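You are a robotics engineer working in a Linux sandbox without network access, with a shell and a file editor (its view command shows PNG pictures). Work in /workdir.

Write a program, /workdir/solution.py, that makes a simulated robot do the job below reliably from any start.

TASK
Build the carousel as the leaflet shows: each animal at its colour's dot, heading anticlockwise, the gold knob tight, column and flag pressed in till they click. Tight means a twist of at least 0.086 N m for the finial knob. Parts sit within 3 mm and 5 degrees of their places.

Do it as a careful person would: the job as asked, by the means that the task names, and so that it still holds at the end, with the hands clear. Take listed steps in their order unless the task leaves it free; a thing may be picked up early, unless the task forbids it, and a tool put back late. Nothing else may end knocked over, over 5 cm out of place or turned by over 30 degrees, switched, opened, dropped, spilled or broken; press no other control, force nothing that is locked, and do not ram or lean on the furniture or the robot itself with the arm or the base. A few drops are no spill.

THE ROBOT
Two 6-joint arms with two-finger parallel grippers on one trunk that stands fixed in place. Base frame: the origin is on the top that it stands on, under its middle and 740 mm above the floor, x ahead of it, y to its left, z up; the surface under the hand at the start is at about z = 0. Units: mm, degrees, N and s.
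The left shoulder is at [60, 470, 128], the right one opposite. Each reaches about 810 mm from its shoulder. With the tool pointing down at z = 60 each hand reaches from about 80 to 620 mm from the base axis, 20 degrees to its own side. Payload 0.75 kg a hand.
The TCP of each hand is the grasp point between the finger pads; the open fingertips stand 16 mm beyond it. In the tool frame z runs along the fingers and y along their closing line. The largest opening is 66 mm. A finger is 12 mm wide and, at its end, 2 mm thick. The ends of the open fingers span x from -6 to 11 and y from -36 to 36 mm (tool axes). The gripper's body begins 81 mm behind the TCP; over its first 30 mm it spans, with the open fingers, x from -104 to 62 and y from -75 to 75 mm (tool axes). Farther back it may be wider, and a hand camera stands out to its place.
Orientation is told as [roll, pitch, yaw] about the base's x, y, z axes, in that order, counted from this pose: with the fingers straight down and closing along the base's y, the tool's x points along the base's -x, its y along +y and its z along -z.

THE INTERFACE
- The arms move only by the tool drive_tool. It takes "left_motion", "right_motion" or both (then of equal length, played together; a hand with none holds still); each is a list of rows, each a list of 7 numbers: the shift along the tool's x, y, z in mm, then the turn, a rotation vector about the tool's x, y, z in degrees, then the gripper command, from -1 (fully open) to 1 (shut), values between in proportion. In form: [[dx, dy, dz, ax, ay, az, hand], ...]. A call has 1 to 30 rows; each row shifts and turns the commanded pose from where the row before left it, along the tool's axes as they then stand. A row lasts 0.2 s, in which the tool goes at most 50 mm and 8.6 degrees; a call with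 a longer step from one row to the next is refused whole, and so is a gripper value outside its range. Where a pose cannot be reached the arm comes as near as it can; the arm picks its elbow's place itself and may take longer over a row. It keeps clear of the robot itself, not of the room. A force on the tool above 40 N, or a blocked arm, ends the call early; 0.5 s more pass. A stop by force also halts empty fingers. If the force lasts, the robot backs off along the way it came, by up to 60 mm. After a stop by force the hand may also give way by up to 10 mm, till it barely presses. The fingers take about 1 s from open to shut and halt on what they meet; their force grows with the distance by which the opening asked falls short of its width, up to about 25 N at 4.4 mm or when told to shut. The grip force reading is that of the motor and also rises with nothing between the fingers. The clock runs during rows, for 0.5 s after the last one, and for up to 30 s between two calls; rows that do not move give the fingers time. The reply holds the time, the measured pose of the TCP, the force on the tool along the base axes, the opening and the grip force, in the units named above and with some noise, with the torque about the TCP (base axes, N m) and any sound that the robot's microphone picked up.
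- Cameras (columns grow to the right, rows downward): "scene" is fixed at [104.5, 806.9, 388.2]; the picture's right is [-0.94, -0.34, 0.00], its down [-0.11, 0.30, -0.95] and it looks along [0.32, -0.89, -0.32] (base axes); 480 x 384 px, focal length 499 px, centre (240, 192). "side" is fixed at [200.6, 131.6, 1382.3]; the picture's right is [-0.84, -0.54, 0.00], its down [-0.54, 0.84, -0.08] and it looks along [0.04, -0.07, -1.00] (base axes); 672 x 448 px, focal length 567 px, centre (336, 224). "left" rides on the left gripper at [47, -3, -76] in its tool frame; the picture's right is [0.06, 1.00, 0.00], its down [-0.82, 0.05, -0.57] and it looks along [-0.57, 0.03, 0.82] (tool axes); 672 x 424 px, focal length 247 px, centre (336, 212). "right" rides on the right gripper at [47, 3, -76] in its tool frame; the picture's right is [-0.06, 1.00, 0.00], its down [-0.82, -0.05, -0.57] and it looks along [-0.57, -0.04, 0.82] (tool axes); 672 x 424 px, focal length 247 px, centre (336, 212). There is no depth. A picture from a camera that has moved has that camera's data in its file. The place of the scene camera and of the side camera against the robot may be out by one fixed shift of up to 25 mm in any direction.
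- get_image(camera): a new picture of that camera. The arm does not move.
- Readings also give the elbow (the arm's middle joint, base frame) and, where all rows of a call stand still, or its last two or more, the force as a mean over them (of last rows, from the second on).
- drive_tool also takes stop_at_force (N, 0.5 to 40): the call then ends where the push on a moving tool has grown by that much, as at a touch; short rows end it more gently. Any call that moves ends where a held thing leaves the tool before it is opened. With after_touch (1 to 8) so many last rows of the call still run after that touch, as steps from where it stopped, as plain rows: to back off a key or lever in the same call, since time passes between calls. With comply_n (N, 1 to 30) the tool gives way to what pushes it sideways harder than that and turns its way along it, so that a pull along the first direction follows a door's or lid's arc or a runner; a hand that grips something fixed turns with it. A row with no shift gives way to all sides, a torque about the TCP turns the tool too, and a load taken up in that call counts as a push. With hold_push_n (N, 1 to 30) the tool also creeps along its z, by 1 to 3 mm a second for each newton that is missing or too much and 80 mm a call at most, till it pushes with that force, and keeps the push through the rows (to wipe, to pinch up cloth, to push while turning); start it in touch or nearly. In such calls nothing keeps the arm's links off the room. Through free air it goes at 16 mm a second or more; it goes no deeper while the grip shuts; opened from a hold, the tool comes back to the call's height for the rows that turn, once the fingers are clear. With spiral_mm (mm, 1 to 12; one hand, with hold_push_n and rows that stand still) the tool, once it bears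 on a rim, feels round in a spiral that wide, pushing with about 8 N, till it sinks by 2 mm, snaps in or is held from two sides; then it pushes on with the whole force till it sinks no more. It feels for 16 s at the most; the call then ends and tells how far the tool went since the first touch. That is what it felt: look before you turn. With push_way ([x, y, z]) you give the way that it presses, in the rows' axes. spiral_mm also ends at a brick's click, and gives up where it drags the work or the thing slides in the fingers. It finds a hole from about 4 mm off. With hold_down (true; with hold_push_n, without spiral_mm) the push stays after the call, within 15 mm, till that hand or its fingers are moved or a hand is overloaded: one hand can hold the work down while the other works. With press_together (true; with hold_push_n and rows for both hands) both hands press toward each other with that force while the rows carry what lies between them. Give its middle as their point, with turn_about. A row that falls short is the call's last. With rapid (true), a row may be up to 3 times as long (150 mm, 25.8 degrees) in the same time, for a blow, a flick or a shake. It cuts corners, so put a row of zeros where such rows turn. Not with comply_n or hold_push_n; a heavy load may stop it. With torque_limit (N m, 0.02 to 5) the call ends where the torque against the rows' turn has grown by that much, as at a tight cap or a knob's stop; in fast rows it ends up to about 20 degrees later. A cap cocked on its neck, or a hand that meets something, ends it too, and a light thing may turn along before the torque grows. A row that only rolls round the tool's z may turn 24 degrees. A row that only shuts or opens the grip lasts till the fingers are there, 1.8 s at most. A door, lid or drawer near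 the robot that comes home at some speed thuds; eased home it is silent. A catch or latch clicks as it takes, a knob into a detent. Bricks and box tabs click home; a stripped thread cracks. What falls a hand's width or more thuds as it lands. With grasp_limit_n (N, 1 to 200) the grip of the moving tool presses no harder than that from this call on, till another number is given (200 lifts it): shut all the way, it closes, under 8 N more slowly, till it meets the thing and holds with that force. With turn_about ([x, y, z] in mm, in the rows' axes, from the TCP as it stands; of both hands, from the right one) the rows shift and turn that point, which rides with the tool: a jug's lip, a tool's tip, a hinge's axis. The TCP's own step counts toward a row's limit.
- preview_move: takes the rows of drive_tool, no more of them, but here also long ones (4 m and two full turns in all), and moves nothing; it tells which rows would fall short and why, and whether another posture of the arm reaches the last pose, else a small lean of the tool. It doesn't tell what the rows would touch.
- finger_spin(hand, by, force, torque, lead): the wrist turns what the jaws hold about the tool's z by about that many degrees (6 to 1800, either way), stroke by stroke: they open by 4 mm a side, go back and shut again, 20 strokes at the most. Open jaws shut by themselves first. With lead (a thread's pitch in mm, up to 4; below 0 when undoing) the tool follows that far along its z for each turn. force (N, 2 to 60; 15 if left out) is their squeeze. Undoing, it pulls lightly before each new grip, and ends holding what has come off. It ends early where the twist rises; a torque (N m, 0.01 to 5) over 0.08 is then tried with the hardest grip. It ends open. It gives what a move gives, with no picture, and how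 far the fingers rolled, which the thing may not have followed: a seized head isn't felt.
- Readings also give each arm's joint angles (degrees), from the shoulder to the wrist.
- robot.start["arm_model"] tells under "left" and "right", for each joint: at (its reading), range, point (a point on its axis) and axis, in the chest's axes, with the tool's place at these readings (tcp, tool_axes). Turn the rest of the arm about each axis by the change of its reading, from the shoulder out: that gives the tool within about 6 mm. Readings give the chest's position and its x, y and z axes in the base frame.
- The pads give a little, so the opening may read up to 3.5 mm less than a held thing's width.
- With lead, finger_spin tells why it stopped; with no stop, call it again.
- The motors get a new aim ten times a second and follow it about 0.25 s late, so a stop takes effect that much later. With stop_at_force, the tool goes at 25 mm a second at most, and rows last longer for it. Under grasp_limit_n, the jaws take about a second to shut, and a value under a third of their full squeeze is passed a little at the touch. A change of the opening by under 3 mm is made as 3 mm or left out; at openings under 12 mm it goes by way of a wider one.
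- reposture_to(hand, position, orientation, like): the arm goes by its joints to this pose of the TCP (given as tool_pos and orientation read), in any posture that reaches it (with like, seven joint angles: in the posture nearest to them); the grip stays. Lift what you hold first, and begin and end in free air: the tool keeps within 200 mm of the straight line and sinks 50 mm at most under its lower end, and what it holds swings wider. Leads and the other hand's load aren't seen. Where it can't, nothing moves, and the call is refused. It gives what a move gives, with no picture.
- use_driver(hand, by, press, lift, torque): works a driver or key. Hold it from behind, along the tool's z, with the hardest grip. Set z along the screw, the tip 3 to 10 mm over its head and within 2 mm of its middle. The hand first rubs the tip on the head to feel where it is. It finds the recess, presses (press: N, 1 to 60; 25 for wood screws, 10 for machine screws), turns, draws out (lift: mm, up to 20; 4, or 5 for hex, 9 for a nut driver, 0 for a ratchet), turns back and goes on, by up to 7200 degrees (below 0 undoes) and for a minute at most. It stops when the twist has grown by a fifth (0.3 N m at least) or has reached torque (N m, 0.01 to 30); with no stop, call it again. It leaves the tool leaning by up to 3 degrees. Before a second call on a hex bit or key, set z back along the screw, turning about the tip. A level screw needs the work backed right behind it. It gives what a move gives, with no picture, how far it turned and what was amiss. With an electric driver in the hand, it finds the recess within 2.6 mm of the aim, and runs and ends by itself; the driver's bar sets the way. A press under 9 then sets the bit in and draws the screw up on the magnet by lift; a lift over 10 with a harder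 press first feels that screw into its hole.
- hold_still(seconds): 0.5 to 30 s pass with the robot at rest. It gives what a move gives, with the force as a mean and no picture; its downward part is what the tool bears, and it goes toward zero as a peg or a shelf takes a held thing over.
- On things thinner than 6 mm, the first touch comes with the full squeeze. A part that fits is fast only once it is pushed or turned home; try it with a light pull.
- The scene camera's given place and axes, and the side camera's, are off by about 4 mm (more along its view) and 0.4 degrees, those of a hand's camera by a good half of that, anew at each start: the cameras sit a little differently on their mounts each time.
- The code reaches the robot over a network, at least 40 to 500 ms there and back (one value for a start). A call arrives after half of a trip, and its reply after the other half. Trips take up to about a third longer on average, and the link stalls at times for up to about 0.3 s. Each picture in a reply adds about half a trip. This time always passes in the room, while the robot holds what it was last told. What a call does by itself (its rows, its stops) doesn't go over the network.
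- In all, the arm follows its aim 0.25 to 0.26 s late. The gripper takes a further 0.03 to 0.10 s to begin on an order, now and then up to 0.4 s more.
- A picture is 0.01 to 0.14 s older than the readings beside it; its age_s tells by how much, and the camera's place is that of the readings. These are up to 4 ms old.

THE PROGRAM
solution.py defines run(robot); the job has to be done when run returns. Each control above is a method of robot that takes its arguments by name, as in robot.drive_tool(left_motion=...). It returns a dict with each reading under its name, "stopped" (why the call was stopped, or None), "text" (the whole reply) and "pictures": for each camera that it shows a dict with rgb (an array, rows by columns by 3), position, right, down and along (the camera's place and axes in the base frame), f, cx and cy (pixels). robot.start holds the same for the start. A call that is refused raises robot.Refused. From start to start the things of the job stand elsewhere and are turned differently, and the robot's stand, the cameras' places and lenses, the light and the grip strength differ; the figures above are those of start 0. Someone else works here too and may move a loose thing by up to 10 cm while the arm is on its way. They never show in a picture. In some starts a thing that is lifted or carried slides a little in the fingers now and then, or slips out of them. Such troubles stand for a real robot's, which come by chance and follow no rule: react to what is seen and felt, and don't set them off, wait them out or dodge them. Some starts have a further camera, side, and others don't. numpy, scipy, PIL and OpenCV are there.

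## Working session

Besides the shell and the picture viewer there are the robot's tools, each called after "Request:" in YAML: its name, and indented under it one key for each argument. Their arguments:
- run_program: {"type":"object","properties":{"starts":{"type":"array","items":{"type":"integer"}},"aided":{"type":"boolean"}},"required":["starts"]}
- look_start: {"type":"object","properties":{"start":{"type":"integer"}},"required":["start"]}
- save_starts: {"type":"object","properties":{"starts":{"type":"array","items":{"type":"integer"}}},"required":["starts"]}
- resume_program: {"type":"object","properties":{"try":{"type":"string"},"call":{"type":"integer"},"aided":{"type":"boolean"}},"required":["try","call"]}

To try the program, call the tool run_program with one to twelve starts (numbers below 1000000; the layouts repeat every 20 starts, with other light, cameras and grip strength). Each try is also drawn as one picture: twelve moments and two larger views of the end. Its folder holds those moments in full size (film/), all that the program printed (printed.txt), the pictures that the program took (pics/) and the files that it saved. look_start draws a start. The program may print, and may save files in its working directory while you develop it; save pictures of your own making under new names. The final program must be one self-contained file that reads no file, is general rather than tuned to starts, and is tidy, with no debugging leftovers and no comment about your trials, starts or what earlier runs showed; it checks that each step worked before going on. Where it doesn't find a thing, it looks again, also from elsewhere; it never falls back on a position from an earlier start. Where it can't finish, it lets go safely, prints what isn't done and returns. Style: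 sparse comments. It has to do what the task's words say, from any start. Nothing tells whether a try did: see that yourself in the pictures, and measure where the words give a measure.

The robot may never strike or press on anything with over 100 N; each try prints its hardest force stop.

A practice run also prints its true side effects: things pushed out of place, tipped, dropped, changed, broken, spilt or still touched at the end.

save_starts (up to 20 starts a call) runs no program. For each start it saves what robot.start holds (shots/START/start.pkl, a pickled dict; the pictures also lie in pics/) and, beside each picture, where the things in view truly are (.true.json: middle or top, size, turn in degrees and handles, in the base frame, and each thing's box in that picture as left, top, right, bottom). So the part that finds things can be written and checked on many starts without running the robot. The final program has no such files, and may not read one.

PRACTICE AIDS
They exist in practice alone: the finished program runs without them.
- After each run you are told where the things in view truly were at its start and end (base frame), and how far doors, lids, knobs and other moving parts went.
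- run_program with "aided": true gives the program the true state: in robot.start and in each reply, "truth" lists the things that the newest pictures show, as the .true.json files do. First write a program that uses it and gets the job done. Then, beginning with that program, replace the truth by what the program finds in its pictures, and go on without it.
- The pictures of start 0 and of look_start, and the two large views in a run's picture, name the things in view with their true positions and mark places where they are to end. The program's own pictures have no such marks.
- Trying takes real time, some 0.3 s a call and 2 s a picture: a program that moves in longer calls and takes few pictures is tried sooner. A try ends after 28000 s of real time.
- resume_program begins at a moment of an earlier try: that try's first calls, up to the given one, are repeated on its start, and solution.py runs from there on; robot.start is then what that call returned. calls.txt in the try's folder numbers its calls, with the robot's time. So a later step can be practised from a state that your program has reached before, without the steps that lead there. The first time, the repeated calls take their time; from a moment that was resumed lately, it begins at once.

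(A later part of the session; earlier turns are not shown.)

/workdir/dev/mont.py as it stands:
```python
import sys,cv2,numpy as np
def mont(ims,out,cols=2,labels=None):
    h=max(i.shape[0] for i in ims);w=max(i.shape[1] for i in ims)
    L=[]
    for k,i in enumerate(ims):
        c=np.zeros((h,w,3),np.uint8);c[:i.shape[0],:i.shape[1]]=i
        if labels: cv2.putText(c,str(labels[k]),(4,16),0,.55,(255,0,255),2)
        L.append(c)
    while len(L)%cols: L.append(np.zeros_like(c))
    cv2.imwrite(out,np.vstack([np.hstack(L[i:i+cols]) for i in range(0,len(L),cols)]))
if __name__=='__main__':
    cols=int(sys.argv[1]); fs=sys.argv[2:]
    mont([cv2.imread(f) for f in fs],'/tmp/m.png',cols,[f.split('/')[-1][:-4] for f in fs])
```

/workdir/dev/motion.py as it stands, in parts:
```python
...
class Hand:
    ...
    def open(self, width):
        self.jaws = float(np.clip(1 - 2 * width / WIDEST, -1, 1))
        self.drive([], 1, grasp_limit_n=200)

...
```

```bash
cd /workdir/dev; cat plan.py task.py
```

```text
from sight import *


# ---------------------------------------------------------------- planning

APPROACH = 45.0
LIFT = 35.0
TAKING, LEAVING = 18.0, 8.0


class Planner:
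    """Chooses the hand and the grip that take a part from one pose to another."""

    def __init__(self, rig, part):
        self.rig, self.part, self.known = rig, part, {}
        self.spaces = {hand: Space(hand, [part], alone=True) for hand in rig.hands}

    def posture(self, hand, T, rise):
        q = hand.chain.joints(T)
        room = min(hand.room(T), hand.room(above(T, rise))) if hand.chain.room(q) > -8 else -1
        return max(0, 25 - room) / 15 + abs(q[3]) + abs(q[5]) / 2 if room > 0 else np.inf

    def crowding(self, hand, T, rise, width, spare):
        back = min(APPROACH, 2.5 * spare)
        stations = [(behind(T, back * share), width + spare) for share in (0, 0.5, 1)] + [(above(T, rise), width)]
        gap = min(self.spaces[hand].gap(*station) for station in stations)
        return max(0, 12 - gap) ** 2 / 25 if gap > 1 and hand.room(behind(T, back)) > -4 else np.inf

    def cost(self, hand, grip, part_pose, rise, spare=None):
        """Of the arm's posture there or, given the jaws' spare opening, of the nearness of other things."""
        T = part_pose @ grip.T
        key = (hand.name, rise, spare, grip.width, *np.rint(T[:3] * [50, 50, 50, 1]).ravel())
            self.known[key] = self.crowding(hand, T, rise, grip.width, spare) if spare else self.posture(hand, T, rise)

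    def move(self, start, goals, final):
        """The cheapest (cost, hand, grip, goal); without a start, for the part as it is held."""
        part, options, best = self.part, [], (np.inf, None, None, None)
        rise = part.kind.depth + part.kind.rise if final else LIFT
        for hand in self.rig.hands:
            if start is None:
                ways = [Grip(inv(part.local), hand.grip.width, 0, hand.grip.final)] if hand.held is part else []
            else:
                ways = part.kind.grips
            for grip in ways:
                taking = 0 if start is None else self.cost(hand, grip, start, LIFT)
                if taking < np.inf and (grip.final or not final):
                    options += [(grip.cost + taking + self.cost(hand, grip, goal, rise), hand, grip, goal)
                                for goal in goals]
        for bound, hand, grip, goal in sorted(options, key=lambda option: option[0]):
            if bound >= best[0]:
                break
            cost = bound + (0 if start is None else self.cost(hand, grip, start, LIFT, TAKING))
            if cost < best[0]:
                cost += self.cost(hand, grip, goal, rise, LEAVING)
            if cost < best[0]:
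                best = cost, hand, grip, goal
        return best

    def clearings(self):
        """Bare places on the table, the roomiest first."""
        spots = np.array([(x, y) for x in range(130, int(self.rig.back) - 25, 15) for y in range(-300, 301, 15)], float)
        others = self.spaces[self.rig.left].points[:, :2]
        room = np.minimum(cKDTree(self.rig.stock).query(spots)[0] - 85, cKDTree(others).query(spots)[0])
        chosen = []
        for k in np.argsort(-room):
            if room[k] > norm(self.part.kind.hull[:, :2].max(0)) + 8 and all(norm(spots[k] - c) > 40 for c in chosen):
                chosen.append(spots[k])
        return chosen[:6]

    def detour(self, start, goals):
        """The first move of the cheapest pair that stands the part on the table on its way."""
        best, total, kind = (np.inf, None, None, None), np.inf, self.part.kind
        for spot in self.clearings():
            stands = [pose([*spot, 0], rz(yaw)) for yaw in range(0, 360, 30)]
            for stand in stands if kind.period else stands[:1]:
                then = self.move(stand, goals, True)[0]
                if then < total:
                    first = self.move(start, [stand] if kind.period else stands, False)
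                    if first[0] + then < total:
                        best, total = first, first[0] + then
        return best
from plan import *


# ---------------------------------------------------------------- finding the parts

def sweep(rig, things, centre, reach):
    """Looks at a region from one side after another till these things are found."""
    hand = min(rig.hands, key=lambda h: norm(h.chain.shoulder - centre) + 500 * bool(h.held))
    side = np.sign(hand.chain.shoulder[1])
    park(rig.other(hand))
    for turn, down in ((10, 55), (45, 55), (-25, 60), (25, 75), (0, 40)):
        if all(t.found for t in things):
            break
        if overlook(hand, centre, side * turn, down, 310, 20):
            view = rig.view(hand)
            for thing in rig.things:
                if thing.found and see(rig, view, thing) is False and thing in things:
                    thing.found = False
            for thing in things:
                if not thing.found:
                    spot(rig, view, thing, thing.kind.upright(), centre, reach)
    return all(t.found for t in things)


def find_plinth(rig):
    plinth, flat = rig.plinth, spread([40, 40, 0.3], [0.1, 0.1, 20])
    for hand, y in itertools.product(rig.hands, (20, 140, -100)):
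        centre = plinth.T[:3, 3] if plinth.T[0, 3] and y == 20 else np.array([290.0, y, 0])
        park(rig.other(hand))
        if overlook(hand, centre, 0, 65, 300):
            view = rig.view(hand)
            if spot(rig, view, plinth, PLINTH.upright(), centre, 170, flat):
                plinth.play, rig.votes = spread([2.5, 2.5, 0.05], [0.03, 0.03, 2]), np.zeros(4)
                orient(rig, view, plinth)
                return
    raise Trouble('the plinth is not in sight')


def calibrate(rig, hand):
    """Views of the plinth from all round tell the arm's errors."""
    side = np.sign(hand.chain.shoulder[1])
    park(rig.other(hand))
    for turn, down, far in ((0, 65, 290), (45, 50, 280), (-40, 50, 280), (10, 35, 300), (-15, 80, 270)):
        if overlook(hand, rig.plinth.middle, side * turn, down, far):
            view = rig.view(hand)
            if see(rig, view, rig.plinth):
                orient(rig, view, rig.plinth)
            else:
                find_plinth(rig)


def survey(rig):
    find_plinth(rig)
    for hand in rig.hands:
        calibrate(rig, hand)
        side = np.sign(hand.chain.shoulder[1])
        sweep(rig, [t for t in rig.things[1:] if t.side == side], np.array([310, 270 * side, 2.0]), 180)
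    clouds = np.vstack([apply(t.T, t.kind.cloud) for t in rig.things[1:] if t.found])
    rig.stock, rig.back = clouds[:, :2], max(400, clouds[:, 0].max(), rig.plinth.T[0, 3] + 90) + 15
    rig.floor = TRAY_FLOOR


def recover(rig, part):
    """Finds a part that isn't where it was."""
    centre = part.middle * [1, 1, 0] + UP * 2
    if not sweep(rig, [part], centre, 150):
        raise Trouble(f'the {part.name} is not in sight')


# ---------------------------------------------------------------- taking

def fetch(rig, hand, part, grip):
    park(rig.other(hand))
    if not hand.travel(behind(part.T @ grip.T, APPROACH), grip.width + TAKING):
        raise Trouble(f'no way to the {part.name}')
    for back in (APPROACH, 20):
        T = behind(part.T @ grip.T, back)
        hand.line(T, step=8)
        if not look(rig, hand, part)[0]:
            part.found = False
            hand.line(behind(hand.T, 80 - back))
            raise Trouble(f'the {part.name} is not where it was')
        grip = grip
    T = part.T @ grip.T
    hand.settle(behind(T, 12), within=0.8)
    hand.line(T, step=5)
    hand.settle(T, within=0.7, height=0.8, tries=3)
    say('   miss', hand.miss(T))
    hand.shut()
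    say('   opening', hand.opening)
    if not -5 < hand.opening - grip.width < 3:
        hand.open(grip.width + TAKING)
        hand.line(behind(hand.T, APPROACH), free=False)
        raise Trouble(f'the {part.name} is not between the fingers')
    part.pieces = part.kind.pieces
    part.put(hand.T @ inv(grip.T), GRIPPED, hand.frame, UP * 8)
    hand.held, hand.grip = part, grip
    hand.slack.forget(0.3)
    hand.line(above(hand.T, LIFT), step=6)
    look(rig, hand, part)


# ---------------------------------------------------------------- mounting

def vantage(rig, hand, part, goal):
    """Takes the other hand to where its camera best shows the held part over its goal."""
    other, kind = rig.other(hand), part.kind
    mouth, space = apply(goal, UP * kind.depth), Space(other)
    lowered = apply(goal @ inv(part.local), box_points(hand_boxes(hand.opening + LEAVING), 25))
    space.partner = np.vstack([space.partner, lowered])
    space.points = np.vstack([space.points, apply(part.T, kind.cloud)])
    own = unit((mouth - hand.camera.T[:3, 3])[:2])
    target, options = (mouth + [0, 0, DECK + 10] + mouth * [1, 1, 0] * 0) * [1, 1, 0.5], []
    wide = norm(kind.hull[:, :2].max(0))
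    for turn, down, far in itertools.product(range(-75, 76, 15), (20, 33, 46), (130, 165, 210)):
        T = aim(other, target, bearing(other, target) + turn, down, far + 0.5 * wide)
        if other.room(T) > 3 and space.gap(T, WIDEST) > 12:
            view = Prospect(rig.lens[other.name], T @ other.camera.local)
            bodies = [(other.boxes(WIDEST), T)]
            counts = []
            for thing in (part, rig.plinth, part.socket):
                edges = Edges(view, thing.pieces, thing.T, rig.screens(thing, other) + bodies, gap=7)
                counts.append((1 / (1 + (np.linalg.norm(apply(thing.T, edges.X) - mouth, axis=1) / 50) ** 2)).sum())
            across = abs(np.cross(np.r_[own, 0], unit((mouth - view.T[:3, 3]) * [1, 1, 0]))[2])
            options.append((np.log(np.add(counts, 2)) @ [1, 0.5, 0.5] + across, T, (turn, down, far, np.round(counts))))
    for _, T, why in sorted(options, key=lambda option: -option[0])[:4]:
        if other.travel(T, WIDEST, 12):
            say('   vantage', len(options), why)
            return True
    return False


def watch(rig, part, hands):
    """Brings the estimates of the carousel and the part up to date with these hands' cameras."""
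    built, seen = [], []
    for hand in hands:
        view = rig.view(hand)
        built += [see(rig, view, thing) for thing in rig.things if thing.built]
        seen.append(see(rig, view, part))
    return any(built), any(seen)


def aimed(part, seat):
    """The seat in the base frame; where any turn will do, the part's present one."""
    goal = part.socket.T @ seat
    return goal @ pose(R=rz(yaw_of(inv(goal) @ part.T))) if part.spins else goal


def offset(part, seat):
    """The part's foot as seen from its seat, and its tilt."""
    D = inv(part.socket.T @ seat) @ part.T
    return D[:3, 3], tilt_of(D)


def hover(hand, part, seat, height, shift=(0, 0), within=0.3):
    T = above(pose([*shift, 0]) @ aimed(part, seat), height) @ inv(part.local)
    return hand.settle(T, part.local[:3, 3], within, 1.0)


def lower(hand, part, seat, height, shift=(0, 0), step=2.0):
    T = above(pose([*shift, 0]) @ aimed(part, seat), height) @ inv(part.local)
    hand.line(T, step, free=False)
    say('   lower to %.1f' % height, shift, *offset(part, seat), hand.force)
    return offset(part, seat)[0][2]


def align(rig, hand, part, seat, height, hands):
    for _ in range(4):
        hover(hand, part, seat, height)
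        built, seen = watch(rig, part, hands)
        if not built:
            rig.plinth.found = False
            raise Trouble('the carousel is not where it was')
        if not seen:
            raise Trouble(f'the {part.name} does not show in the hand')
        foot, tilt = offset(part, seat)
        say('   align %.0f' % height, foot, round(tilt, 2), round(yaw_of(inv(aimed(part, seat)) @ part.T), 1))
        if norm(foot[:2]) < 0.4 + 0.1 * (height - part.kind.depth) and tilt < 1.0:
            return


TAPS = [(0, 0)] + [tuple(polar(r, a + 30 * r)) for r, n in ((0.7, 6), (1.4, 10)) for a in np.arange(n) * 360 / n]


def enter(rig, hand, part, seat, hands):
    """Tries the mouth with light taps, round the likeliest spot, till the foot goes in."""
    depth = part.kind.depth
    for i, shift in enumerate(TAPS):
        hover(hand, part, seat, depth + 2, shift, 0.25)
        if lower(hand, part, seat, depth - 5, shift) < depth - 3.2:
            return shift
        lower(hand, part, seat, depth + 2.5, shift)
        if i % 3 == 0:
            watch(rig, part, hands)
    raise Trouble(f'the {part.name} does not go in')


def release(hand, part, parent, play):
    width = hand.grip.width + LEAVING
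    hand.line(hand.T, free=False)
    hand.held = None
    part.put(part.T, play, parent)
    hand.open(width)
    hand.slack.forget(0.3)
    hand.line(behind(hand.T, 22), step=6, free=False)


def mount(rig, hand, part, goal):
    kind, seat, other = part.kind, inv(part.socket.T) @ goal, rig.other(hand)
    park(other)
    if not hand.travel(above(goal, kind.depth + kind.rise) @ inv(part.local)):
        raise Trouble(f'no way to the place of the {part.name}')
    rig.belief.loosen(part, 0.3 * part.play)
    watch(rig, part, [hand])
    hands = [other, hand] if vantage(rig, hand, part, goal) else [hand]
    if part.kind is COLUMN:
        square_up(rig, hand, part, hands)
        goal = Planner(rig, part).move(None, [part.socket.T @ s for s in part.seats], True)[3]
        seat = inv(part.socket.T) @ goal
    checkpoint(rig, 'hover ' + part.name)
    align(rig, hand, part, seat, kind.depth + 10, hands)
    align(rig, hand, part, seat, kind.depth + 3, hands)
    shift = enter(rig, hand, part, seat, hands)
    watch(rig, part, hands)
    say('   entered', *offset(part, seat))
    clicks = rig.clicks
    for push in (0, 3, 6, 9, 12, 15) if part.clicks else (0, 3, 5):
        lower(hand, part, seat, -push, step=3)
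        if rig.clicks > clicks:
            break
    release(hand, part, part.socket, SEATED)
    watch(rig, part, hands)
    say('   seated', *offset(part, seat))
    part.built = True


def square_up(rig, hand, part, hands):
    """The column's square peg is all that shows how it is turned."""
    yaws, score = np.arange(-45, 45, 1.5), 0
    for h in hands:
        view = rig.view(h)
        for thing in (rig.plinth, part):
            see(rig, view, thing)
        others, marks = rig.screens(part) + [(part.pieces[1:], part.T)], []
        for yaw in yaws:
            T = part.T @ pose(R=rz(yaw))
            edges = Edges(view, part.pieces[:1], T, others)
            k = edges.few(200)
            marks.append(edges.strength(view, view.project(apply(T, edges.X)), k, 1.5).sum() if len(edges) else 0)
        say('   peg', h.name, np.round(marks).astype(int))
        score = score + np.array(marks)
    say('   peg yaw', yaws[score.argmax()])


def set_down(rig, hand, part, goal):
    park(rig.other(hand))
    if not hand.travel(above(goal, 25) @ inv(part.local)):
        raise Trouble(f'no way to set the {part.name} down')
    rig.belief.loosen(part, 0.3 * part.play)
    look(rig, hand, rig.plinth, part)
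    hand.settle(above(goal, 8) @ inv(part.local))
    for height in np.arange(3, -10, -2.0):
        hand.line(above(goal, height) @ inv(part.local), step=2, free=False)
        say('   down', height, part.T[:3, 3], hand.force)
        if part.T[2, 3] > height + 2.5:
            break
    release(hand, part, None, STANDING)
    look(rig, hand, part)


# ---------------------------------------------------------------- the job

class Part(Thing):
    def __init__(self, rig, name, kind, side=0, socket=None, seat=None, clicks=False):
        super().__init__(rig.belief, name, kind)
        self.side, self.socket, self.clicks, self.built = side, socket, clicks, False
        self.spins = kind in (POLE, KNOB, FLAG)
        turns = range(0, 360, 15 if self.spins else kind.period)
        self.seats = [seat @ pose(R=rz(yaw)) for yaw in turns] if socket else []
        rig.things.append(self)


def lay_out(rig):
    plinth = rig.plinth = Part(rig, 'plinth', PLINTH)
    plinth.built = True
    column = Part(rig, 'column', COLUMN, -1, plinth, pose(UP * (DECK - COLUMN.depth)), clicks=True)
    for k, (name, kind) in enumerate(ANIMALS.items()):
        Part(rig, name, kind, 1, plinth, pose([*polar(55, 90 * k), DECK - kind.depth], rz(90 * k + 90)))
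    for k in range(4):
        Part(rig, 'pole', POLE, 1, plinth, pose([*polar(75, 90 * k + 45), DECK - POLE.depth]))
    Part(rig, 'canopy', CANOPY, -1, plinth, pose(UP * (DECK - COLUMN.depth + 103)))
    knob = Part(rig, 'knob', KNOB, -1, column, pose(UP * (103 + 39.6)))
    Part(rig, 'flag', FLAG, -1, knob, pose(UP * (23.6 - FLAG.depth)), clicks=True)


def in_order(rig):
    """The leaflet's order, and within a step the farthest place first."""
    def far(part):
        return -norm((rig.plinth.T @ part.seats[0])[:3, 3] - rig.left.chain.shoulder)

    parts = rig.things[1:]
    return parts[:1] + sorted(parts[1:5], key=far) + sorted(parts[5:9], key=far) + parts[9:]


def advance(rig, part):
    """Does the next thing that the part needs."""
    holder = next((hand for hand in rig.hands if hand.held is part), None)
    if not rig.plinth.found:
        return find_plinth(rig)
    if not part.found:
        return recover(rig, part)
    planner, start = Planner(rig, part), None if holder else part.T
    goals = [part.socket.T @ seat for seat in part.seats]
    cost, hand, grip, goal = planner.move(start, goals, True)
    final = hand is not None
    if not final:
        cost, hand, grip, goal = planner.detour(start, goals)
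    if hand is None:
        raise Trouble(f'neither hand can bring the {part.name} to its place')
    say('plan', part.name, hand.name, 'held' if holder else 'fetch', final, round(cost, 1), goal[:3, 3], 'lean %.0f' % (180 - tilt_of(goal @ grip.T)))
    if not holder:
        fetch(rig, hand, part, grip)
    elif final:
        mount(rig, hand, part, goal)
    else:
        set_down(rig, hand, part, goal)


def build(rig, parts):
    for part in parts:
        for _ in range(12):
            if part.built:
                break
            try:
                advance(rig, part)
            except Trouble as trouble:
                say('TROUBLE', trouble)
        else:
            return part
        checkpoint(rig, 'done ' + part.name)
```

```bash
cd /workdir/dev; cat devlog.py build.py x4.py x5.py k2.py ov.py off.py
```

```text
from task import *
import pickle,time
np.set_printoptions(suppress=True,linewidth=170,precision=2)
LOG=[]; CALLS=[]; OUT=open('out.txt','w',buffering=1)
def say(*a): print(*a,file=OUT)
KINDS=[PLINTH,COLUMN,POLE,CANOPY,KNOB,FLAG,*ANIMALS.values()]
class Saver(pickle.Pickler):
    def persistent_id(s,o):
        if o is s.robot: return 'robot'
        if isinstance(o,Kind): return 'k%d'%KINDS.index(o)
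        if isinstance(o,Grip): return ('g',o.T,o.width,o.cost,o.final)
        if isinstance(o,(Cone,Plate)):
            for i,k in enumerate(KINDS):
                for j,p in enumerate(k.pieces+k.holder):
                    if p is o: return ('p',i,j)
        if isinstance(o,View): return ('v',o.f,o.centre,o.corner)
        if isinstance(o,type) and o.__name__ in globals() and o.__module__==Rig.__module__: return ('c',o.__name__)
class Loader(pickle.Unpickler):
    def persistent_load(s,i):
        if isinstance(i,str): return s.robot if i=='robot' else KINDS[int(i[1:])]
        if i[0]=='c': return globals()[i[1]]
        if i[0]=='g': return Grip(*i[1:])
        if i[0]=='p': return (KINDS[i[1]].pieces+KINDS[i[1]].holder)[i[2]]
        v=View.__new__(View); v.f,v.centre,v.corner=i[1:]; return v
def checkpoint(rig,tag):
    say('== checkpoint',rig.n,tag,'t=%.0f'%rig.time,'real %.0f'%(time.time()-T0))
    with open('cp%d.pkl'%rig.n,'wb') as f: s=Saver(f); s.robot=rig.robot; s.dump(rig)
def restore(robot,path):
    s=Loader(open(path,'rb')); s.robot=robot; return s.load()
T0=time.time()
def finish():
    for l in LOG:
        p=list(l['rep']['pictures'].values())[0]; p['rgb']=cv2.imencode('.png',np.asarray(p['rgb'],np.uint8))[1]
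    pickle.dump(LOG,open('log.pkl','wb')); pickle.dump(CALLS,open('calls.pkl','wb'))
_call=Rig.call
def call(self,control,**k):
    r=_call(self,control,**k)
    self.n=getattr(self,'n',0)+1
    if 'time' in r: self.time=r['time']; self.last={a:b for a,b in r.items() if a!='pictures'}
    if 'truth' in r: self.truth=r['truth']
    ex=[l for l in r['text'].split('\n') if not l.startswith(('left_','right_','chest','time','left joints','right joints','taken'))]
    if ex: say('   #%d'%self.n,ex)
    if control=='get_image': LOG.append(dict(n=self.n,tag=getattr(self,'tag',''),rep=dict(r,pictures={a:dict(b) for a,b in r['pictures'].items()}),last=getattr(self,'last',None),fits=[]))
    return r
Rig.call=call
_drive=Hand.drive
def drive(self,*a,**k):
    r=_drive(self,*a,**k); l=self.rig.last
    CALLS.append((self.rig.n,self.name,self.chain.joints(self.command),self.q,self.force,np.array(l[self.name+'_wrist_torque']),r)); return r
Hand.drive=drive
_fit=Fit.__init__
def fit_init(self,*a,**k):
    _fit(self,*a,**k); Fit.last=self; Fit.all.append(self)
Fit.__init__=fit_init; Fit.all=[]
def state(rig,view): LOG[-1].update(cam=view.node.T,tools={x.name:(x.T,x.opening) for x in rig.hands},things={t.name+(str(i) if t.name=='pole' else ''):t.T for i,t in enumerate(rig.things) if t.found})
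_see=see
def see(rig,view,thing,*a,**k):
    T0=thing.T; r=_see(rig,view,thing,*a,**k); f=Fit.last; d=between(T0,thing.T); Fit.all=[]
    if r is False or r and (thing.kind is PLINTH or not thing.built or f.shock>20): say('     see #%d'%LOG[-1]['n'],[h.name for h in rig.hands if h.camera is view.node][0][0],thing.name,r,f.count,round(f.quality,2),d[:3],np.degrees(d[3:]),'chi %.0f'%getattr(f,'shock',-1))
    if hasattr(f,'good'): LOG[-1]['fits'].append((thing.name,view.project(apply(thing.T if r else f.T,f.edges.X)),f.good))
    state(rig,view)
    return r
_spot=spot
def spot(rig,view,thing,*a,**k):
    Fit.all=[]; t0=time.time(); r=_spot(rig,view,thing,*a,**k)
    say('     spot #%d'%LOG[-1]['n'],thing.name,r,thing.middle,'yaw %.0f tilt %.0f'%(yaw_of(thing.T),tilt_of(thing.T)),[(f.count,round(float(f.quality),2)) for f in Fit.all],'%.1fs'%(time.time()-t0))
    if Fit.all:
        f=max(Fit.all,key=lambda f:f.quality*f.count/(f.count+8))
        if hasattr(f,'good'): LOG[-1]['fits'].append((thing.name,view.project(apply(thing.T if r else f.T,f.edges.X)),f.good))
    Fit.all=[]; state(rig,view); return r
_orient=orient
def orient(rig,view,p):
    _orient(rig,view,p); say('     votes',rig.votes,round(yaw_of(p.T),1))
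"python3 build.py [dev files...] : joins the modules into ../solution.py"
import sys,re
def body(f):
    s=open(f).read()
    return re.sub(r'^from (geom|kin|kit|world|motion|sight|plan|task|devlog) import \*\n+','',s,flags=re.M).strip('\n')
open('../solution.py','w').write('\n\n\n'.join(body(f+'.py') for f in sys.argv[1:])+'\n')
from devlog import *
def run(robot):
    try: work(robot)
    finally: finish()
def work(robot):
    rig=Rig(robot); lay_out(rig); survey(rig)
    for t in rig.things: say(t.name,t.found,t.T[:3,3],round(yaw_of(t.T),1))
    checkpoint(rig,'survey')
    build(rig,in_order(rig)[:2])
from devlog import *
def run(robot):
    rig=Rig(robot); L,R=rig.hands; D=[]
    T={L:leaning([330,150,190],-50,30),R:leaning([330,-20,190],60,30)}
    L.line(T[L]); R.line(T[R])
    def rec(tag):
        l=rig.last; D.append((tag,l['time'],[(h.chain.joints(h.command),h.q,np.array(l[h.name+'_joint angles']),h.tool.read,h.force) for h in rig.hands]))
    def step(d):
        k={}
        for h in rig.hands:
            C=h.chain.tool(h.chain.joints(h.command)+np.radians(d)); X=inv(h.command)@C; h.command=C
            k[h.name+'_motion']=[[float(v) for v in (*X[:3,3],*np.degrees(rotvec(X[:3,:3])),-1)]]
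        rig.call('drive_tool',**k); rec('step')
        for s in(0.5,1,2): rig.call('hold_still',seconds=s); rec('wait')
    for i in range(12): rig.call('hold_still',seconds=0.5+2*(i>7)); rec('rest')
    w=np.array([.5,1,.6,.4,.5,.5])*[1,1,-1,1,1,-1]
    for s in [-2,-1]+[.3]*10+[-.3]*10+[.15]*0+[2,.1,.1,.1,-1,-.5,-.5,-.1,-.1,2.2,-2.2,2.2,-2.2,1.1,0,1.5,-1.3,0]: step(w*s)
    pickle.dump(D,open('d.pkl','wb')); say({k:v for k,v in rig.last.items() if k!='truth'})
from off import *
import glob
run=sorted(glob.glob('../runs/%s*'%sys.argv[1]),key=len)[0]; h=sys.argv[2]; a,b=map(int,sys.argv[3:5])
C=[c for c in pickle.load(open(run+'/calls.pkl','rb')) if c[1]==h]
f=lambda v:' '.join('%6.2f'%x for x in v)
for p,c in zip(C,C[1:]):
    if a<=c[0]<=b: print('%3d'%c[0],'dcmd',f(np.degrees(c[2]-p[2])),'| dq',f(np.degrees(c[3]-p[3])),'| lag',f(np.degrees(c[2]-c[3])),'| F',c[4])
"ov.py RUN n1,n2,.. [zoomhalf] [k] : overlay of logged fits, upright, cropped round the last fit"
from off import *
import glob
run=sorted(glob.glob('../runs/%s*'%sys.argv[1]),key=len)[0]
L={l['n']:l for l in pickle.load(open(run+'/log.pkl','rb'))}
half=int(sys.argv[3]) if len(sys.argv)>3 else 0
k=float(sys.argv[4]) if len(sys.argv)>4 else (1 if not half else 224/half)
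ims=[];lab=[]
for n in map(int,sys.argv[2].split(',')):
    l=L[n]; v=logview(l)
    im=draw(v,[(f[1],f[2]) for f in l['fits']],k,.7)
    if half:
        c=l['fits'][-1][1] if l['fits'] else np.array([[336,212]])
        c=np.clip((c.min(0)+c.max(0))/2,half,[672-half,424-half]); a=((c-half)*k).astype(int); w=int(2*half*k)
        im=im[a[1]:a[1]+w,a[0]:a[0]+w]
    ims.append(im[::-1,::-1].copy()); lab.append('%d %s'%(n,l['tag']))
mont(ims,'/tmp/m.png',min(len(ims),max(1,1400//ims[0].shape[1])),lab)
"offline helpers"
import pickle,time,sys
from motion import *
from mont import mont
np.set_printoptions(suppress=True,linewidth=170,precision=2)
def read_pose(r,h): return pose(r[h+'_tool_pos'],Rotation.from_euler('xyz',r[h+'_orientation'],degrees=True).as_matrix()@DOWN_POSE)
class Off:
    def __init__(s,start):
        s.b=Belief(); s.tool={};s.cam={};s.M={}
        for h in('left','right'):
            s.tool[h]=Tool(s.b,Chain(start['arm_model'][h],np.array([0,0,128.]))); s.tool[h].set(read_pose(start,h))
            s.M[h]=inv(s.tool[h].read)@picture_pose(start['pictures'][h])
            s.cam[h]=Node(s.b,spread(2.5,.3),s.M[h].copy(),s.tool[h])
        s.shot=Node(s.b,spread(.2,.05)); s.rng=np.random.default_rng(0)
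    def view(s,l):
        h=list(l['rep']['pictures'])[0]; p=l['rep']['pictures'][h]
        s.tool[h].set(picture_pose(p)@inv(s.M[h])); s.shot.put(s.cam[h].T,spread(.2,.05),s.cam[h])
        v=View(p,s.shot); v.h=h; v.others=[([block(*b.T.ravel(),HAND) for b in hand_boxes(l['last'][h+'_opening'])[:11]],s.tool[h].T)]
        return v
    def see(s,v,t,others=[],upd=True):
        f=Fit(v,t.pieces,t.T,s.b.doubt(t,s.shot),v.others+others,s.rng)
        if f.quality>.5 and upd: s.b.update(t,s.shot,f.seen,f.info)
        return f
def draw(v,fs,k=2,gamma=1):
    im=cv2.resize((255*(v.rgb/255)**gamma).astype(np.uint8)[...,::-1],None,fx=k,fy=k,interpolation=cv2.INTER_CUBIC)
    for uv,ok in fs:
        for p,o in zip(uv,ok):
            cv2.circle(im,tuple(np.rint(((p+.5)*k-.5)*16).astype(int)),10,(0,255,0) if o else (255,0,255),-1,cv2.LINE_AA,4)
    return im
def calibrated():
    L=pickle.load(open('../runs/004_start0/log.pkl','rb')); S=pickle.load(open('../shots/0/start.pkl','rb'))
    o=Off(S); pl=Thing(o.b,'plinth',PLINTH); pl.put(pose([298,32,0],rz(169)),spread([.5,.5,.1],[.05,.05,.5]))
    o.log=[]
    for l in L:
        if l['tag']=='img cal':
            v=o.view(l); g=pl.T; t0=time.time(); C=o.shot.T; f=o.see(v,pl); d=between(g,f.T)
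            o.log.append((v.h[0],f.count,round(f.quality,2),d[:3].round(2),np.degrees(d[3:]).round(2),round(f.surprise,1),round(time.time()-t0,2)))
    return o,pl
if __name__=='__main__':
    o,pl=calibrated()
    for l in o.log[:12]+o.log[22:34]: print(*l)
    for h in o.tool: print(h,np.degrees(o.tool[h].x[:11]),o.tool[h].x[11:],between(o.M[h],o.cam[h].local)*[1,1,1,57,57,57],np.sqrt(np.diag(o.b.P)[o.cam[h].cols][:3]))
    print(pl.T[:3,3],yaw_of(pl.T)); pickle.dump((o,pl),open('/tmp/o0.pkl','wb'))
def rectify(v,T,u0,u1,z0,z1,k=6,gamma=1,grid=10):
    "picture laid on the x-z plane of T"
    u,z=np.meshgrid(u0+(np.arange((u1-u0)*k)+.5)/k,z1-(np.arange((z1-z0)*k)+.5)/k)
    uv=v.project(apply(T,np.stack([u,0*u,z],-1))).astype('f')
    im=cv2.remap(v.rgb,uv,None,cv2.INTER_CUBIC); im=(255*(np.clip(im,0,255)/255)**gamma).astype(np.uint8)[...,::-1].copy()
    if grid:
        for a in range(-200,200,grid):
            if u0<a<u1: im[::4,(a-u0)*k]=(255,0,255); cv2.putText(im,str(a),((a-u0)*k-8,10),0,.35,(255,0,0),1)
            if z0<a<z1: im[(z1-a)*k,::4]=(255,0,255); cv2.putText(im,str(a),(0,(z1-a)*k+4),0,.35,(255,0,0),1)
    return im
def facing(v,p):
    d=v.node.T[:3,3]-p
    return pose(p,rz(np.degrees(np.arctan2(d[1],d[0]))+90))

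def logview(l):
    class N: pass
    n=N(); n.T=l.get('cam'); p=dict(list(l['rep']['pictures'].values())[0])
    if p['rgb'].ndim<3: p['rgb']=cv2.imdecode(p['rgb'],1)
    return View(p,n)
```

```bash
cd /workdir; ls start0/pics shots/0 runs/009_start0 runs/009_start0/film; cat runs/009_start0/printed.txt | head -30; tail -5 runs/009_start0/calls.txt; cat shots/0/pics/000_scene.true.json | head -c 3000
```

```text
runs/009_start0:
calls.pkl
calls.txt
cp212.pkl
cp280.pkl
cp295.pkl
cp30.pkl
cp338.pkl
cp45.pkl
film
film.png
log.pkl
out.txt
pics
printed.txt
solution.py

runs/009_start0/film:
00_0s.png
01_28s.png
02_72s.png
03_90s.png
04_118s.png
05_148s.png
06_186s.png
07_231s.png
08_286s.png
09_338s.png
10_417s.png
11_510s.png

shots/0:
pics
start.pkl

start0/pics:
000_left.json
000_left.png
000_right.json
000_right.png
000_scene.json
000_scene.png
000_side.json
000_side.png
334 505.2 s drive_tool
335 506.6 s drive_tool
336 508.5 s drive_tool
337 508.9 s get_image
338 509.7 s get_image
{"time_s": 0.0, "things": [{"name": "carousel plinth", "centre": [298.0, 32.0, 20.0], "size": [180.0, 180.0, 40.0], "yaw": 169.0, "tilt": 0, "foot_top_z": [0.0, 40.0], "box": [228, 220, 332, 283]}, {"name": "wooden elephant", "centre": [254.0, 356.0, 37.0], "size": [52.0, 14.0, 66.0], "yaw": -92.0, "tilt": 0, "foot_top_z": [4.0, 70.0], "box": [227, 325, 255, 384]}, {"name": "wooden tiger", "centre": [249.0, 250.0, 37.0], "size": [55.0, 14.0, 67.0], "yaw": -92.0, "tilt": 0, "foot_top_z": [4.0, 71.0], "box": [259, 282, 283, 339]}, {"name": "wooden turtle", "centre": [319.0, 355.0, 33.0], "size": [55.0, 14.0, 58.0], "yaw": -92.0, "tilt": 0, "foot_top_z": [4.0, 62.0], "box": [174, 320, 205, 380]}, {"name": "wooden tapir", "centre": [314.0, 244.0, 36.0], "size": [54.0, 14.0, 64.0], "yaw": -92.0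, "tilt": 0, "foot_top_z": [4.0, 68.0], "box": [214, 275, 239, 329]}, {"name": "striped pole", "centre": [405.0, 383.0, 63.0], "size": [10.0, 10.0, 118.0], "yaw": 178.0, "tilt": 0, "foot_top_z": [4.0, 122.0], "box": [104, 280, 119, 355]}, {"name": "striped pole", "centre": [403.0, 327.0, 63.0], "size": [10.0, 10.0, 118.0], "yaw": 178.0, "tilt": 0, "foot_top_z": [4.0, 122.0], "box": [132, 259, 145, 329]}, {"name": "striped pole", "centre": [400.0, 271.0, 63.0], "size": [10.0, 10.0, 118.0], "yaw": 178.0, "tilt": 0, "foot_top_z": [4.0, 122.0], "box": [155, 242, 166, 307]}, {"name": "striped pole", "centre": [398.0, 215.0, 63.0], "size": [10.0, 10.0, 118.0], "yaw": 178.0, "tilt": 0, "foot_top_z": [4.0, 122.0], "box": [176, 226, 185, 288]}, {"name": "carousel canopy", "centre": [354.0, -298.0, 24.0], "size": [178.0, 178.0, 40.0], "yaw": -177.0, "tilt": 0, "foot_top_z": [4.0, 44.0], "box": [256, 178, 323, 209]}, {"name": "centre column", "centre": [251.0, -185.0, 82.0], "size": [30.0, 30.0, 155.0], "yaw": -97.0, "tilt": 0, "foot_top_z": [4.0, 159.0], "box": [320, 146, 338, 214]}, {"name": "finial knob", "centre": [223.0, -262.0, 16.0], "size": [30.0, 30.0, 24.0], "yaw": 173.0, "tilt": 0, "foot_top_z": [4.0, 28.0], "box": [339, 196, 353, 209]}, {"name": "pennant flag", "centre": [224.0, -347.0, 28.0], "size": [34.0, 16.0, 47.0], "yaw": -97.0, "tilt": 0, "foot_top_z": [4.0, 51.0], "box": [347, 177, 354, 195]}, {"name": "carousel parts tray", "centre": [332.0, 302.0, 13.0], "size": [240.0, 250.0, 26.0], "yaw": -92.0, "tilt": 0, "foot_top_z": [0.0, 26.0], "box": [64, 279, 313, 384]}, {"name": "carousel parts tray", "centre": [323.0, -274.0, 10.0], "size": [250.0, 270.0, 20.0], "yaw": -97.0, "tilt": 0, "foot_top_z": [0.0, 20.0], "box": [230, 177, 373, 230]}, {"name": "carousel leaflet",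 "centre": [595.0, 15.0, 133.0], "size": [420.0, 193.0, 265.0], "yaw": -91.0, "tilt": 0, "foot_top_z": [0.0, 265.0], "box": [17, 85, 222, 293]}]}
```

View /workdir/start0/pics/000_scene.png

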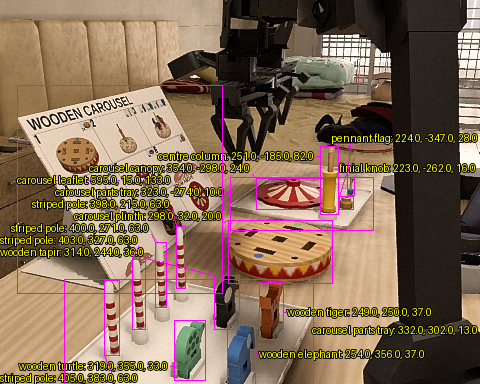

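View /workdir/start0/pics/000_side.png

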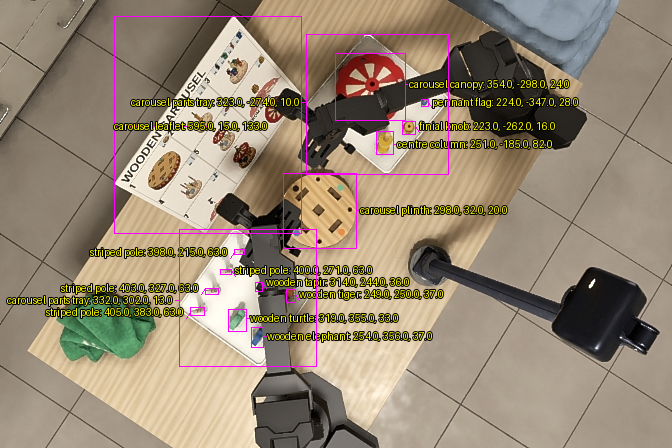

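```bash
cd /workdir/dev; export OMP_NUM_THREADS=1 OPENBLAS_NUM_THREADS=1; cat > k4.py <<'E'
from off import *
D=pickle.load(open('../runs/010_start0/d.pkl','rb'))
f=lambda v:' '.join('%5.2f'%x for x in v)
h=int(sys.argv[1])
print(len(D))
for i in list(range(0,12,3))+[11]:
    c,q=D[i][2][h][:2]; print('rest',D[i][1],f(np.degrees(c-q)))
prev=D[11]
for i in range(12,len(D),4):
    c0,q0=prev[2][h][:2]; c,q=D[i][2][h][:2]; q1=D[i+1][2][h][1]; q3=D[i+3][2][h][1]
    print('%5.2f'%np.degrees(c-c0)[1],'| dq',f(np.degrees(q-q0)),'| lag',f(np.degrees(c-q)),'| +1s',f(np.degrees(q1-q)),'| +3.5s',f(np.degrees(q3-q1)))
    prev=D[i+3]
print(D[12][1],D[13][1],D[14][1],D[15][1],D[16][1])
E
python3 k4.py 1
```

```text
172
rest 8.7 -0.15 -1.11 -0.15  0.58 -0.07 -0.24
rest 12.9 -0.09 -1.04 -0.21  0.54 -0.08 -0.17
rest 17.1 -0.07 -0.89 -0.32  0.53 -0.01 -0.15
rest 25.2 -0.06 -0.63 -0.46  0.51  0.07 -0.13
rest 32.1 -0.08 -0.51 -0.49  0.58  0.08 -0.28
-2.00 | dq -1.05 -1.08  0.25 -0.13 -0.36  0.31 | lag -0.03 -1.43  0.46 -0.09 -0.55  0.42 | +1s -0.03 -0.09  0.16  0.03 -0.17 -0.04 | +3.5s -0.00 -0.11  0.14  0.00 -0.03 -0.00
-1.00 | dq -0.32 -1.01  0.89 -0.63 -0.98  0.74 | lag -0.17 -1.21 -0.13  0.11  0.13  0.23 | +1s -0.00 -0.10  0.14 -0.14 -0.13  0.26 | +3.5s -0.01 -0.11  0.06  0.01  0.05 -0.02
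 0.30 | dq -0.03 -0.02 -0.03  0.20  0.25  0.10 | lag  0.02 -0.68 -0.48  0.16  0.11 -0.26 | +1s  0.05 -0.04 -0.02 -0.03 -0.03  0.06 | +3.5s  0.03 -0.07 -0.16 -0.02  0.13  0.03
 0.30 | dq  0.01 -0.05  0.06  0.07 -0.12 -0.29 | lag  0.09 -0.23 -0.54  0.25  0.29 -0.21 | +1s  0.01 -0.02 -0.05 -0.01  0.07  0.01 | +3.5s  0.03 -0.01 -0.09  0.05 -0.01 -0.08
 0.30 | dq  0.13  0.01 -0.05  0.18  0.14 -0.18 | lag  0.07  0.09 -0.53  0.16  0.23 -0.12 | +1s -0.01  0.00 -0.08  0.14  0.08 -0.10 | +3.5s  0.03 -0.01 -0.14 -0.02  0.05  0.04
 0.30 | dq  0.00 -0.03  0.04  0.01 -0.01 -0.17 | lag  0.20  0.43 -0.53  0.15  0.26 -0.03 | +1s -0.01  0.03 -0.08  0.08  0.05 -0.14 | +3.5s  0.06  0.05 -0.13 -0.04  0.08  0.08
 0.30 | dq  0.20  0.02 -0.01 -0.13 -0.01  0.09 | lag  0.09  0.62 -0.49  0.37  0.30 -0.21 | +1s  0.02  0.01  0.02 -0.01 -0.03  0.02 | +3.5s  0.03 -0.01  0.11  0.05 -0.10 -0.09
 0.30 | dq  0.02  0.04 -0.11  0.18  0.37 -0.19 | lag  0.17  0.89 -0.70  0.27  0.21 -0.11 | +1s  0.01  0.03 -0.06 -0.01  0.03  0.02 | +3.5s  0.02  0.10 -0.12  0.06  0.02 -0.10
 0.30 | dq  0.05  0.10  0.10  0.16 -0.09 -0.15 | lag  0.24  0.96 -0.80  0.18  0.41 -0.02 | +1s  0.00  0.02 -0.05  0.07  0.03 -0.13 | +3.5s  0.09  0.13 -0.16 -0.06  0.03  0.12
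 0.30 | dq  0.14 -0.00  0.04  0.04 -0.04 -0.08 | lag  0.16  1.11 -0.81  0.26  0.54 -0.08 | +1s -0.03  0.01  0.02  0.15 -0.03 -0.12 | +3.5s  0.07  0.09 -0.11 -0.05  0.11  0.09
 0.30 | dq  0.16  0.49 -0.50 -0.13  0.91  0.05 | lag  0.11  0.81 -0.40  0.41 -0.30 -0.24 | +1s  0.00  0.06 -0.12  0.06  0.06 -0.12 | +3.5s  0.03  0.17 -0.32  0.11  0.15 -0.04
 0.30 | dq  0.31 -0.00 -0.04 -0.14  0.04  0.27 | lag -0.09  0.88 -0.10  0.50 -0.40 -0.51 | +1s -0.01  0.01  0.02  0.07 -0.03 -0.13 | +3.5s  0.03  0.05  0.02 -0.02 -0.08  0.04
-0.30 | dq  0.01  0.02 -0.01 -0.00 -0.01  0.01 | lag -0.27  0.50  0.04  0.33 -0.43 -0.27 | +1s -0.01 -0.01  0.05  0.00 -0.04 -0.01 | +3.5s -0.02  0.08 -0.11  0.01  0.13 -0.03
-0.30 | dq -0.15 -0.00  0.07 -0.09 -0.37  0.01 | lag -0.24  0.13  0.20  0.28 -0.29 -0.10 | +1s -0.02  0.05 -0.06 -0.12  0.11  0.23 | +3.5s -0.03 -0.03  0.28  0.15 -0.24 -0.12
-0.30 | dq -0.21  0.03 -0.02  0.20 -0.01 -0.39 | lag -0.14 -0.21  0.19 -0.06 -0.31  0.32 | +1s -0.03  0.01  0.01  0.02 -0.02 -0.04 | +3.5s -0.02 -0.02  0.07 -0.05 -0.05  0.10
-0.30 | dq -0.04 -0.03  0.04 -0.23 -0.11  0.29 | lag -0.20 -0.46  0.24  0.08 -0.28  0.13 | +1s -0.01 -0.03  0.08  0.01 -0.05 -0.02 | +3.5s -0.01  0.01  0.01 -0.06 -0.02  0.12
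-0.30 | dq -0.08 -0.01  0.03 -0.08 -0.12  0.15 | lag -0.25 -0.72  0.30  0.09 -0.24  0.02 | +1s -0.06 -0.03  0.08  0.17 -0.05 -0.16 | +3.5s -0.03 -0.08  0.17 -0.05 -0.09  0.09
-0.30 | dq  0.05 -0.05  0.03 -0.81  0.01  0.72 | lag -0.36 -0.87  0.20  0.66 -0.27 -0.48 | +1s -0.06 -0.03  0.01  0.36  0.01 -0.20 | +3.5s -0.04 -0.03 -0.06  0.03  0.09 -0.05
-0.30 | dq -0.01 -0.06  0.11 -0.13 -0.25  0.24 | lag -0.40 -1.06  0.31  0.28 -0.26 -0.32 | +1s -0.03 -0.07  0.14  0.02 -0.17 -0.03 | +3.5s -0.07 -0.05 -0.07 -0.02  0.12  0.04
-0.30 | dq -0.19 -0.09  0.10  0.06 -0.01 -0.12 | lag -0.26 -1.15  0.32  0.10 -0.35 -0.06 | +1s -0.03 -0.04  0.04  0.02  0.00 -0.04 | +3.5s -0.02 -0.06  0.01 -0.11  0.05  0.05
-0.30 | dq -0.02 -0.08  0.11 -0.12 -0.03  0.23 | lag -0.33 -1.27  0.35  0.19 -0.52 -0.15 | +1s -0.04 -0.09  0.12 -0.04 -0.13  0.08 | +3.5s -0.08 -0.06 -0.05  0.06  0.11 -0.11
-0.30 | dq -0.03 -0.08  0.07 -0.49 -0.38  0.29 | lag -0.33 -1.34  0.39  0.55 -0.27 -0.26 | +1s -0.01 -0.03  0.04  0.01 -0.01 -0.02 | +3.5s -0.01 -0.13  0.12 -0.06  0.01  0.11
 2.00 | dq  0.71  0.15 -0.54  0.91  0.58 -0.92 | lag -0.01  0.67 -0.44  0.48  0.15 -0.44 | +1s  0.05  0.11 -0.16  0.03  0.16 -0.07 | +3.5s  0.05  0.10 -0.20  0.04 -0.00 -0.07
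 0.10 | dq  0.04  0.01 -0.02 -0.03  0.00  0.05 | lag -0.09  0.55 -0.12  0.47  0.04 -0.40 | +1s  0.01  0.03 -0.06 -0.01  0.03  0.02 | +3.5s  0.03  0.04 -0.07 -0.02  0.03  0.04
 0.10 | dq  0.01  0.02 -0.02 -0.00  0.01  0.01 | lag -0.09  0.57 -0.02  0.55  0.02 -0.52 | +1s  0.01  0.02 -0.01 -0.00 -0.01  0.01 | +3.5s  0.02  0.12 -0.11  0.06  0.09 -0.11
 0.10 | dq  0.01  0.02 -0.01 -0.00 -0.01  0.01 | lag -0.07  0.51  0.04  0.55  0.01 -0.48 | +1s  0.01  0.02 -0.01 -0.00 -0.01  0.01 | +3.5s -0.01  0.07  0.01  0.01 -0.07 -0.01
-1.00 | dq -0.42  0.04  0.10  0.08 -0.04  0.02 | lag -0.15 -0.61  0.54  0.07 -0.37  0.00 | +1s -0.03 -0.05  0.29 -0.04 -0.35 -0.09 | +3.5s  0.01 -0.06  0.24 -0.14 -0.18  0.10
-0.50 | dq -0.08 -0.06  0.03 -0.08  0.13  0.15 | lag -0.29 -0.94  0.27  0.12 -0.22  0.09 | +1s -0.06 -0.02 -0.01  0.04  0.03 -0.07 | +3.5s -0.07 -0.00 -0.13 -0.02  0.13  0.04
-0.50 | dq -0.19 -0.00  0.19 -0.07 -0.29  0.14 | lag -0.23 -1.41  0.51 -0.02 -0.35  0.23 | +1s -0.02 -0.05  0.07  0.02 -0.02 -0.03 | +3.5s -0.08 -0.16  0.26  0.06 -0.20 -0.11
-0.10 | dq  0.02 -0.06  0.05 -0.22  0.01  0.41 | lag -0.19 -1.24  0.19  0.09 -0.19  0.01 | +1s -0.02 -0.05  0.07  0.02 -0.02 -0.03 | +3.5s -0.05 -0.08  0.05  0.03  0.03 -0.06
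-0.10 | dq -0.02 -0.06  0.08  0.01 -0.12 -0.02 | lag -0.15 -1.15  0.05 -0.02 -0.13  0.18 | +1s  0.03 -0.03  0.01 -0.09  0.03  0.17 | +3.5s -0.04 -0.12  0.07  0.03 -0.05 -0.05
 2.20 | dq  0.84  0.71 -1.03  0.49  0.82 -0.62 | lag  0.12  0.50 -0.32  0.43  0.17 -0.41 | +1s -0.02  0.20 -0.30  0.34  0.20 -0.32 | +3.5s  0.04  0.11 -0.23 -0.09  0.12  0.01
-2.20 | dq -0.73 -0.41  1.20 -0.83 -1.20  0.92 | lag -0.27 -1.60  0.33  0.13 -0.05  0.07 | +1s -0.04 -0.11  0.09 -0.10 -0.08  0.04 | +3.5s -0.05 -0.16  0.13 -0.03 -0.06  0.06
 2.20 | dq  0.96  0.10 -0.42  0.42  0.62 -0.48 | lag -0.04  0.77 -0.78  0.72  0.57 -0.65 | +1s  0.06  0.13 -0.18 -0.04  0.25  0.07 | +3.5s  0.06  0.07 -0.15 -0.04 -0.01  0.07
-2.20 | dq -0.92 -0.04  0.28 -0.19 -0.24  0.36 | lag -0.34 -1.60  0.58  0.11 -0.52 -0.06 | +1s -0.04 -0.06  0.06  0.03 -0.00 -0.05 | +3.5s -0.01 -0.09  0.05 -0.06  0.04  0.11
 1.10 | dq  0.39 -0.05  0.10 -0.06 -0.25 -0.05 | lag -0.13 -0.30 -0.28  0.64  0.25 -0.62 | +1s  0.02 -0.02  0.03 -0.02 -0.01  0.03 | +3.5s  0.03 -0.07  0.06  0.05  0.01 -0.10
 0.00 | dq  0.00  0.00  0.00  0.00  0.00  0.00 | lag -0.18 -0.21 -0.38  0.61  0.24 -0.55 | +1s  0.01 -0.01 -0.00 -0.01  0.01  0.01 | +3.5s  0.03 -0.01 -0.03 -0.02  0.04  0.04
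 1.50 | dq  0.44  0.55 -0.45  0.89  0.61 -1.05 | lag  0.09  0.77 -0.79  0.35  0.33 -0.31 | +1s  0.05  0.06 -0.14  0.03  0.08 -0.06 | +3.5s  0.07  0.06 -0.09 -0.04 -0.07  0.09
-1.30 | dq -0.37 -0.01 -0.02 -0.28  0.03  0.37 | lag -0.31 -0.64  0.24  0.12 -0.36 -0.06 | +1s -0.05  0.01 -0.03  0.03  0.12 -0.07 | +3.5s -0.05 -0.05  0.06 -0.04 -0.00  0.07
-0.00 | dq -0.02 -0.01 -0.01  0.01  0.02 -0.02 | lag -0.19 -0.59  0.22  0.11 -0.49 -0.04 | +1s  0.00 -0.01 -0.03 -0.00  0.04  0.00 | +3.5s -0.06 -0.09  0.02  0.04 -0.04 -0.07
33.4 34.8 36.7 39.7 40.9
```

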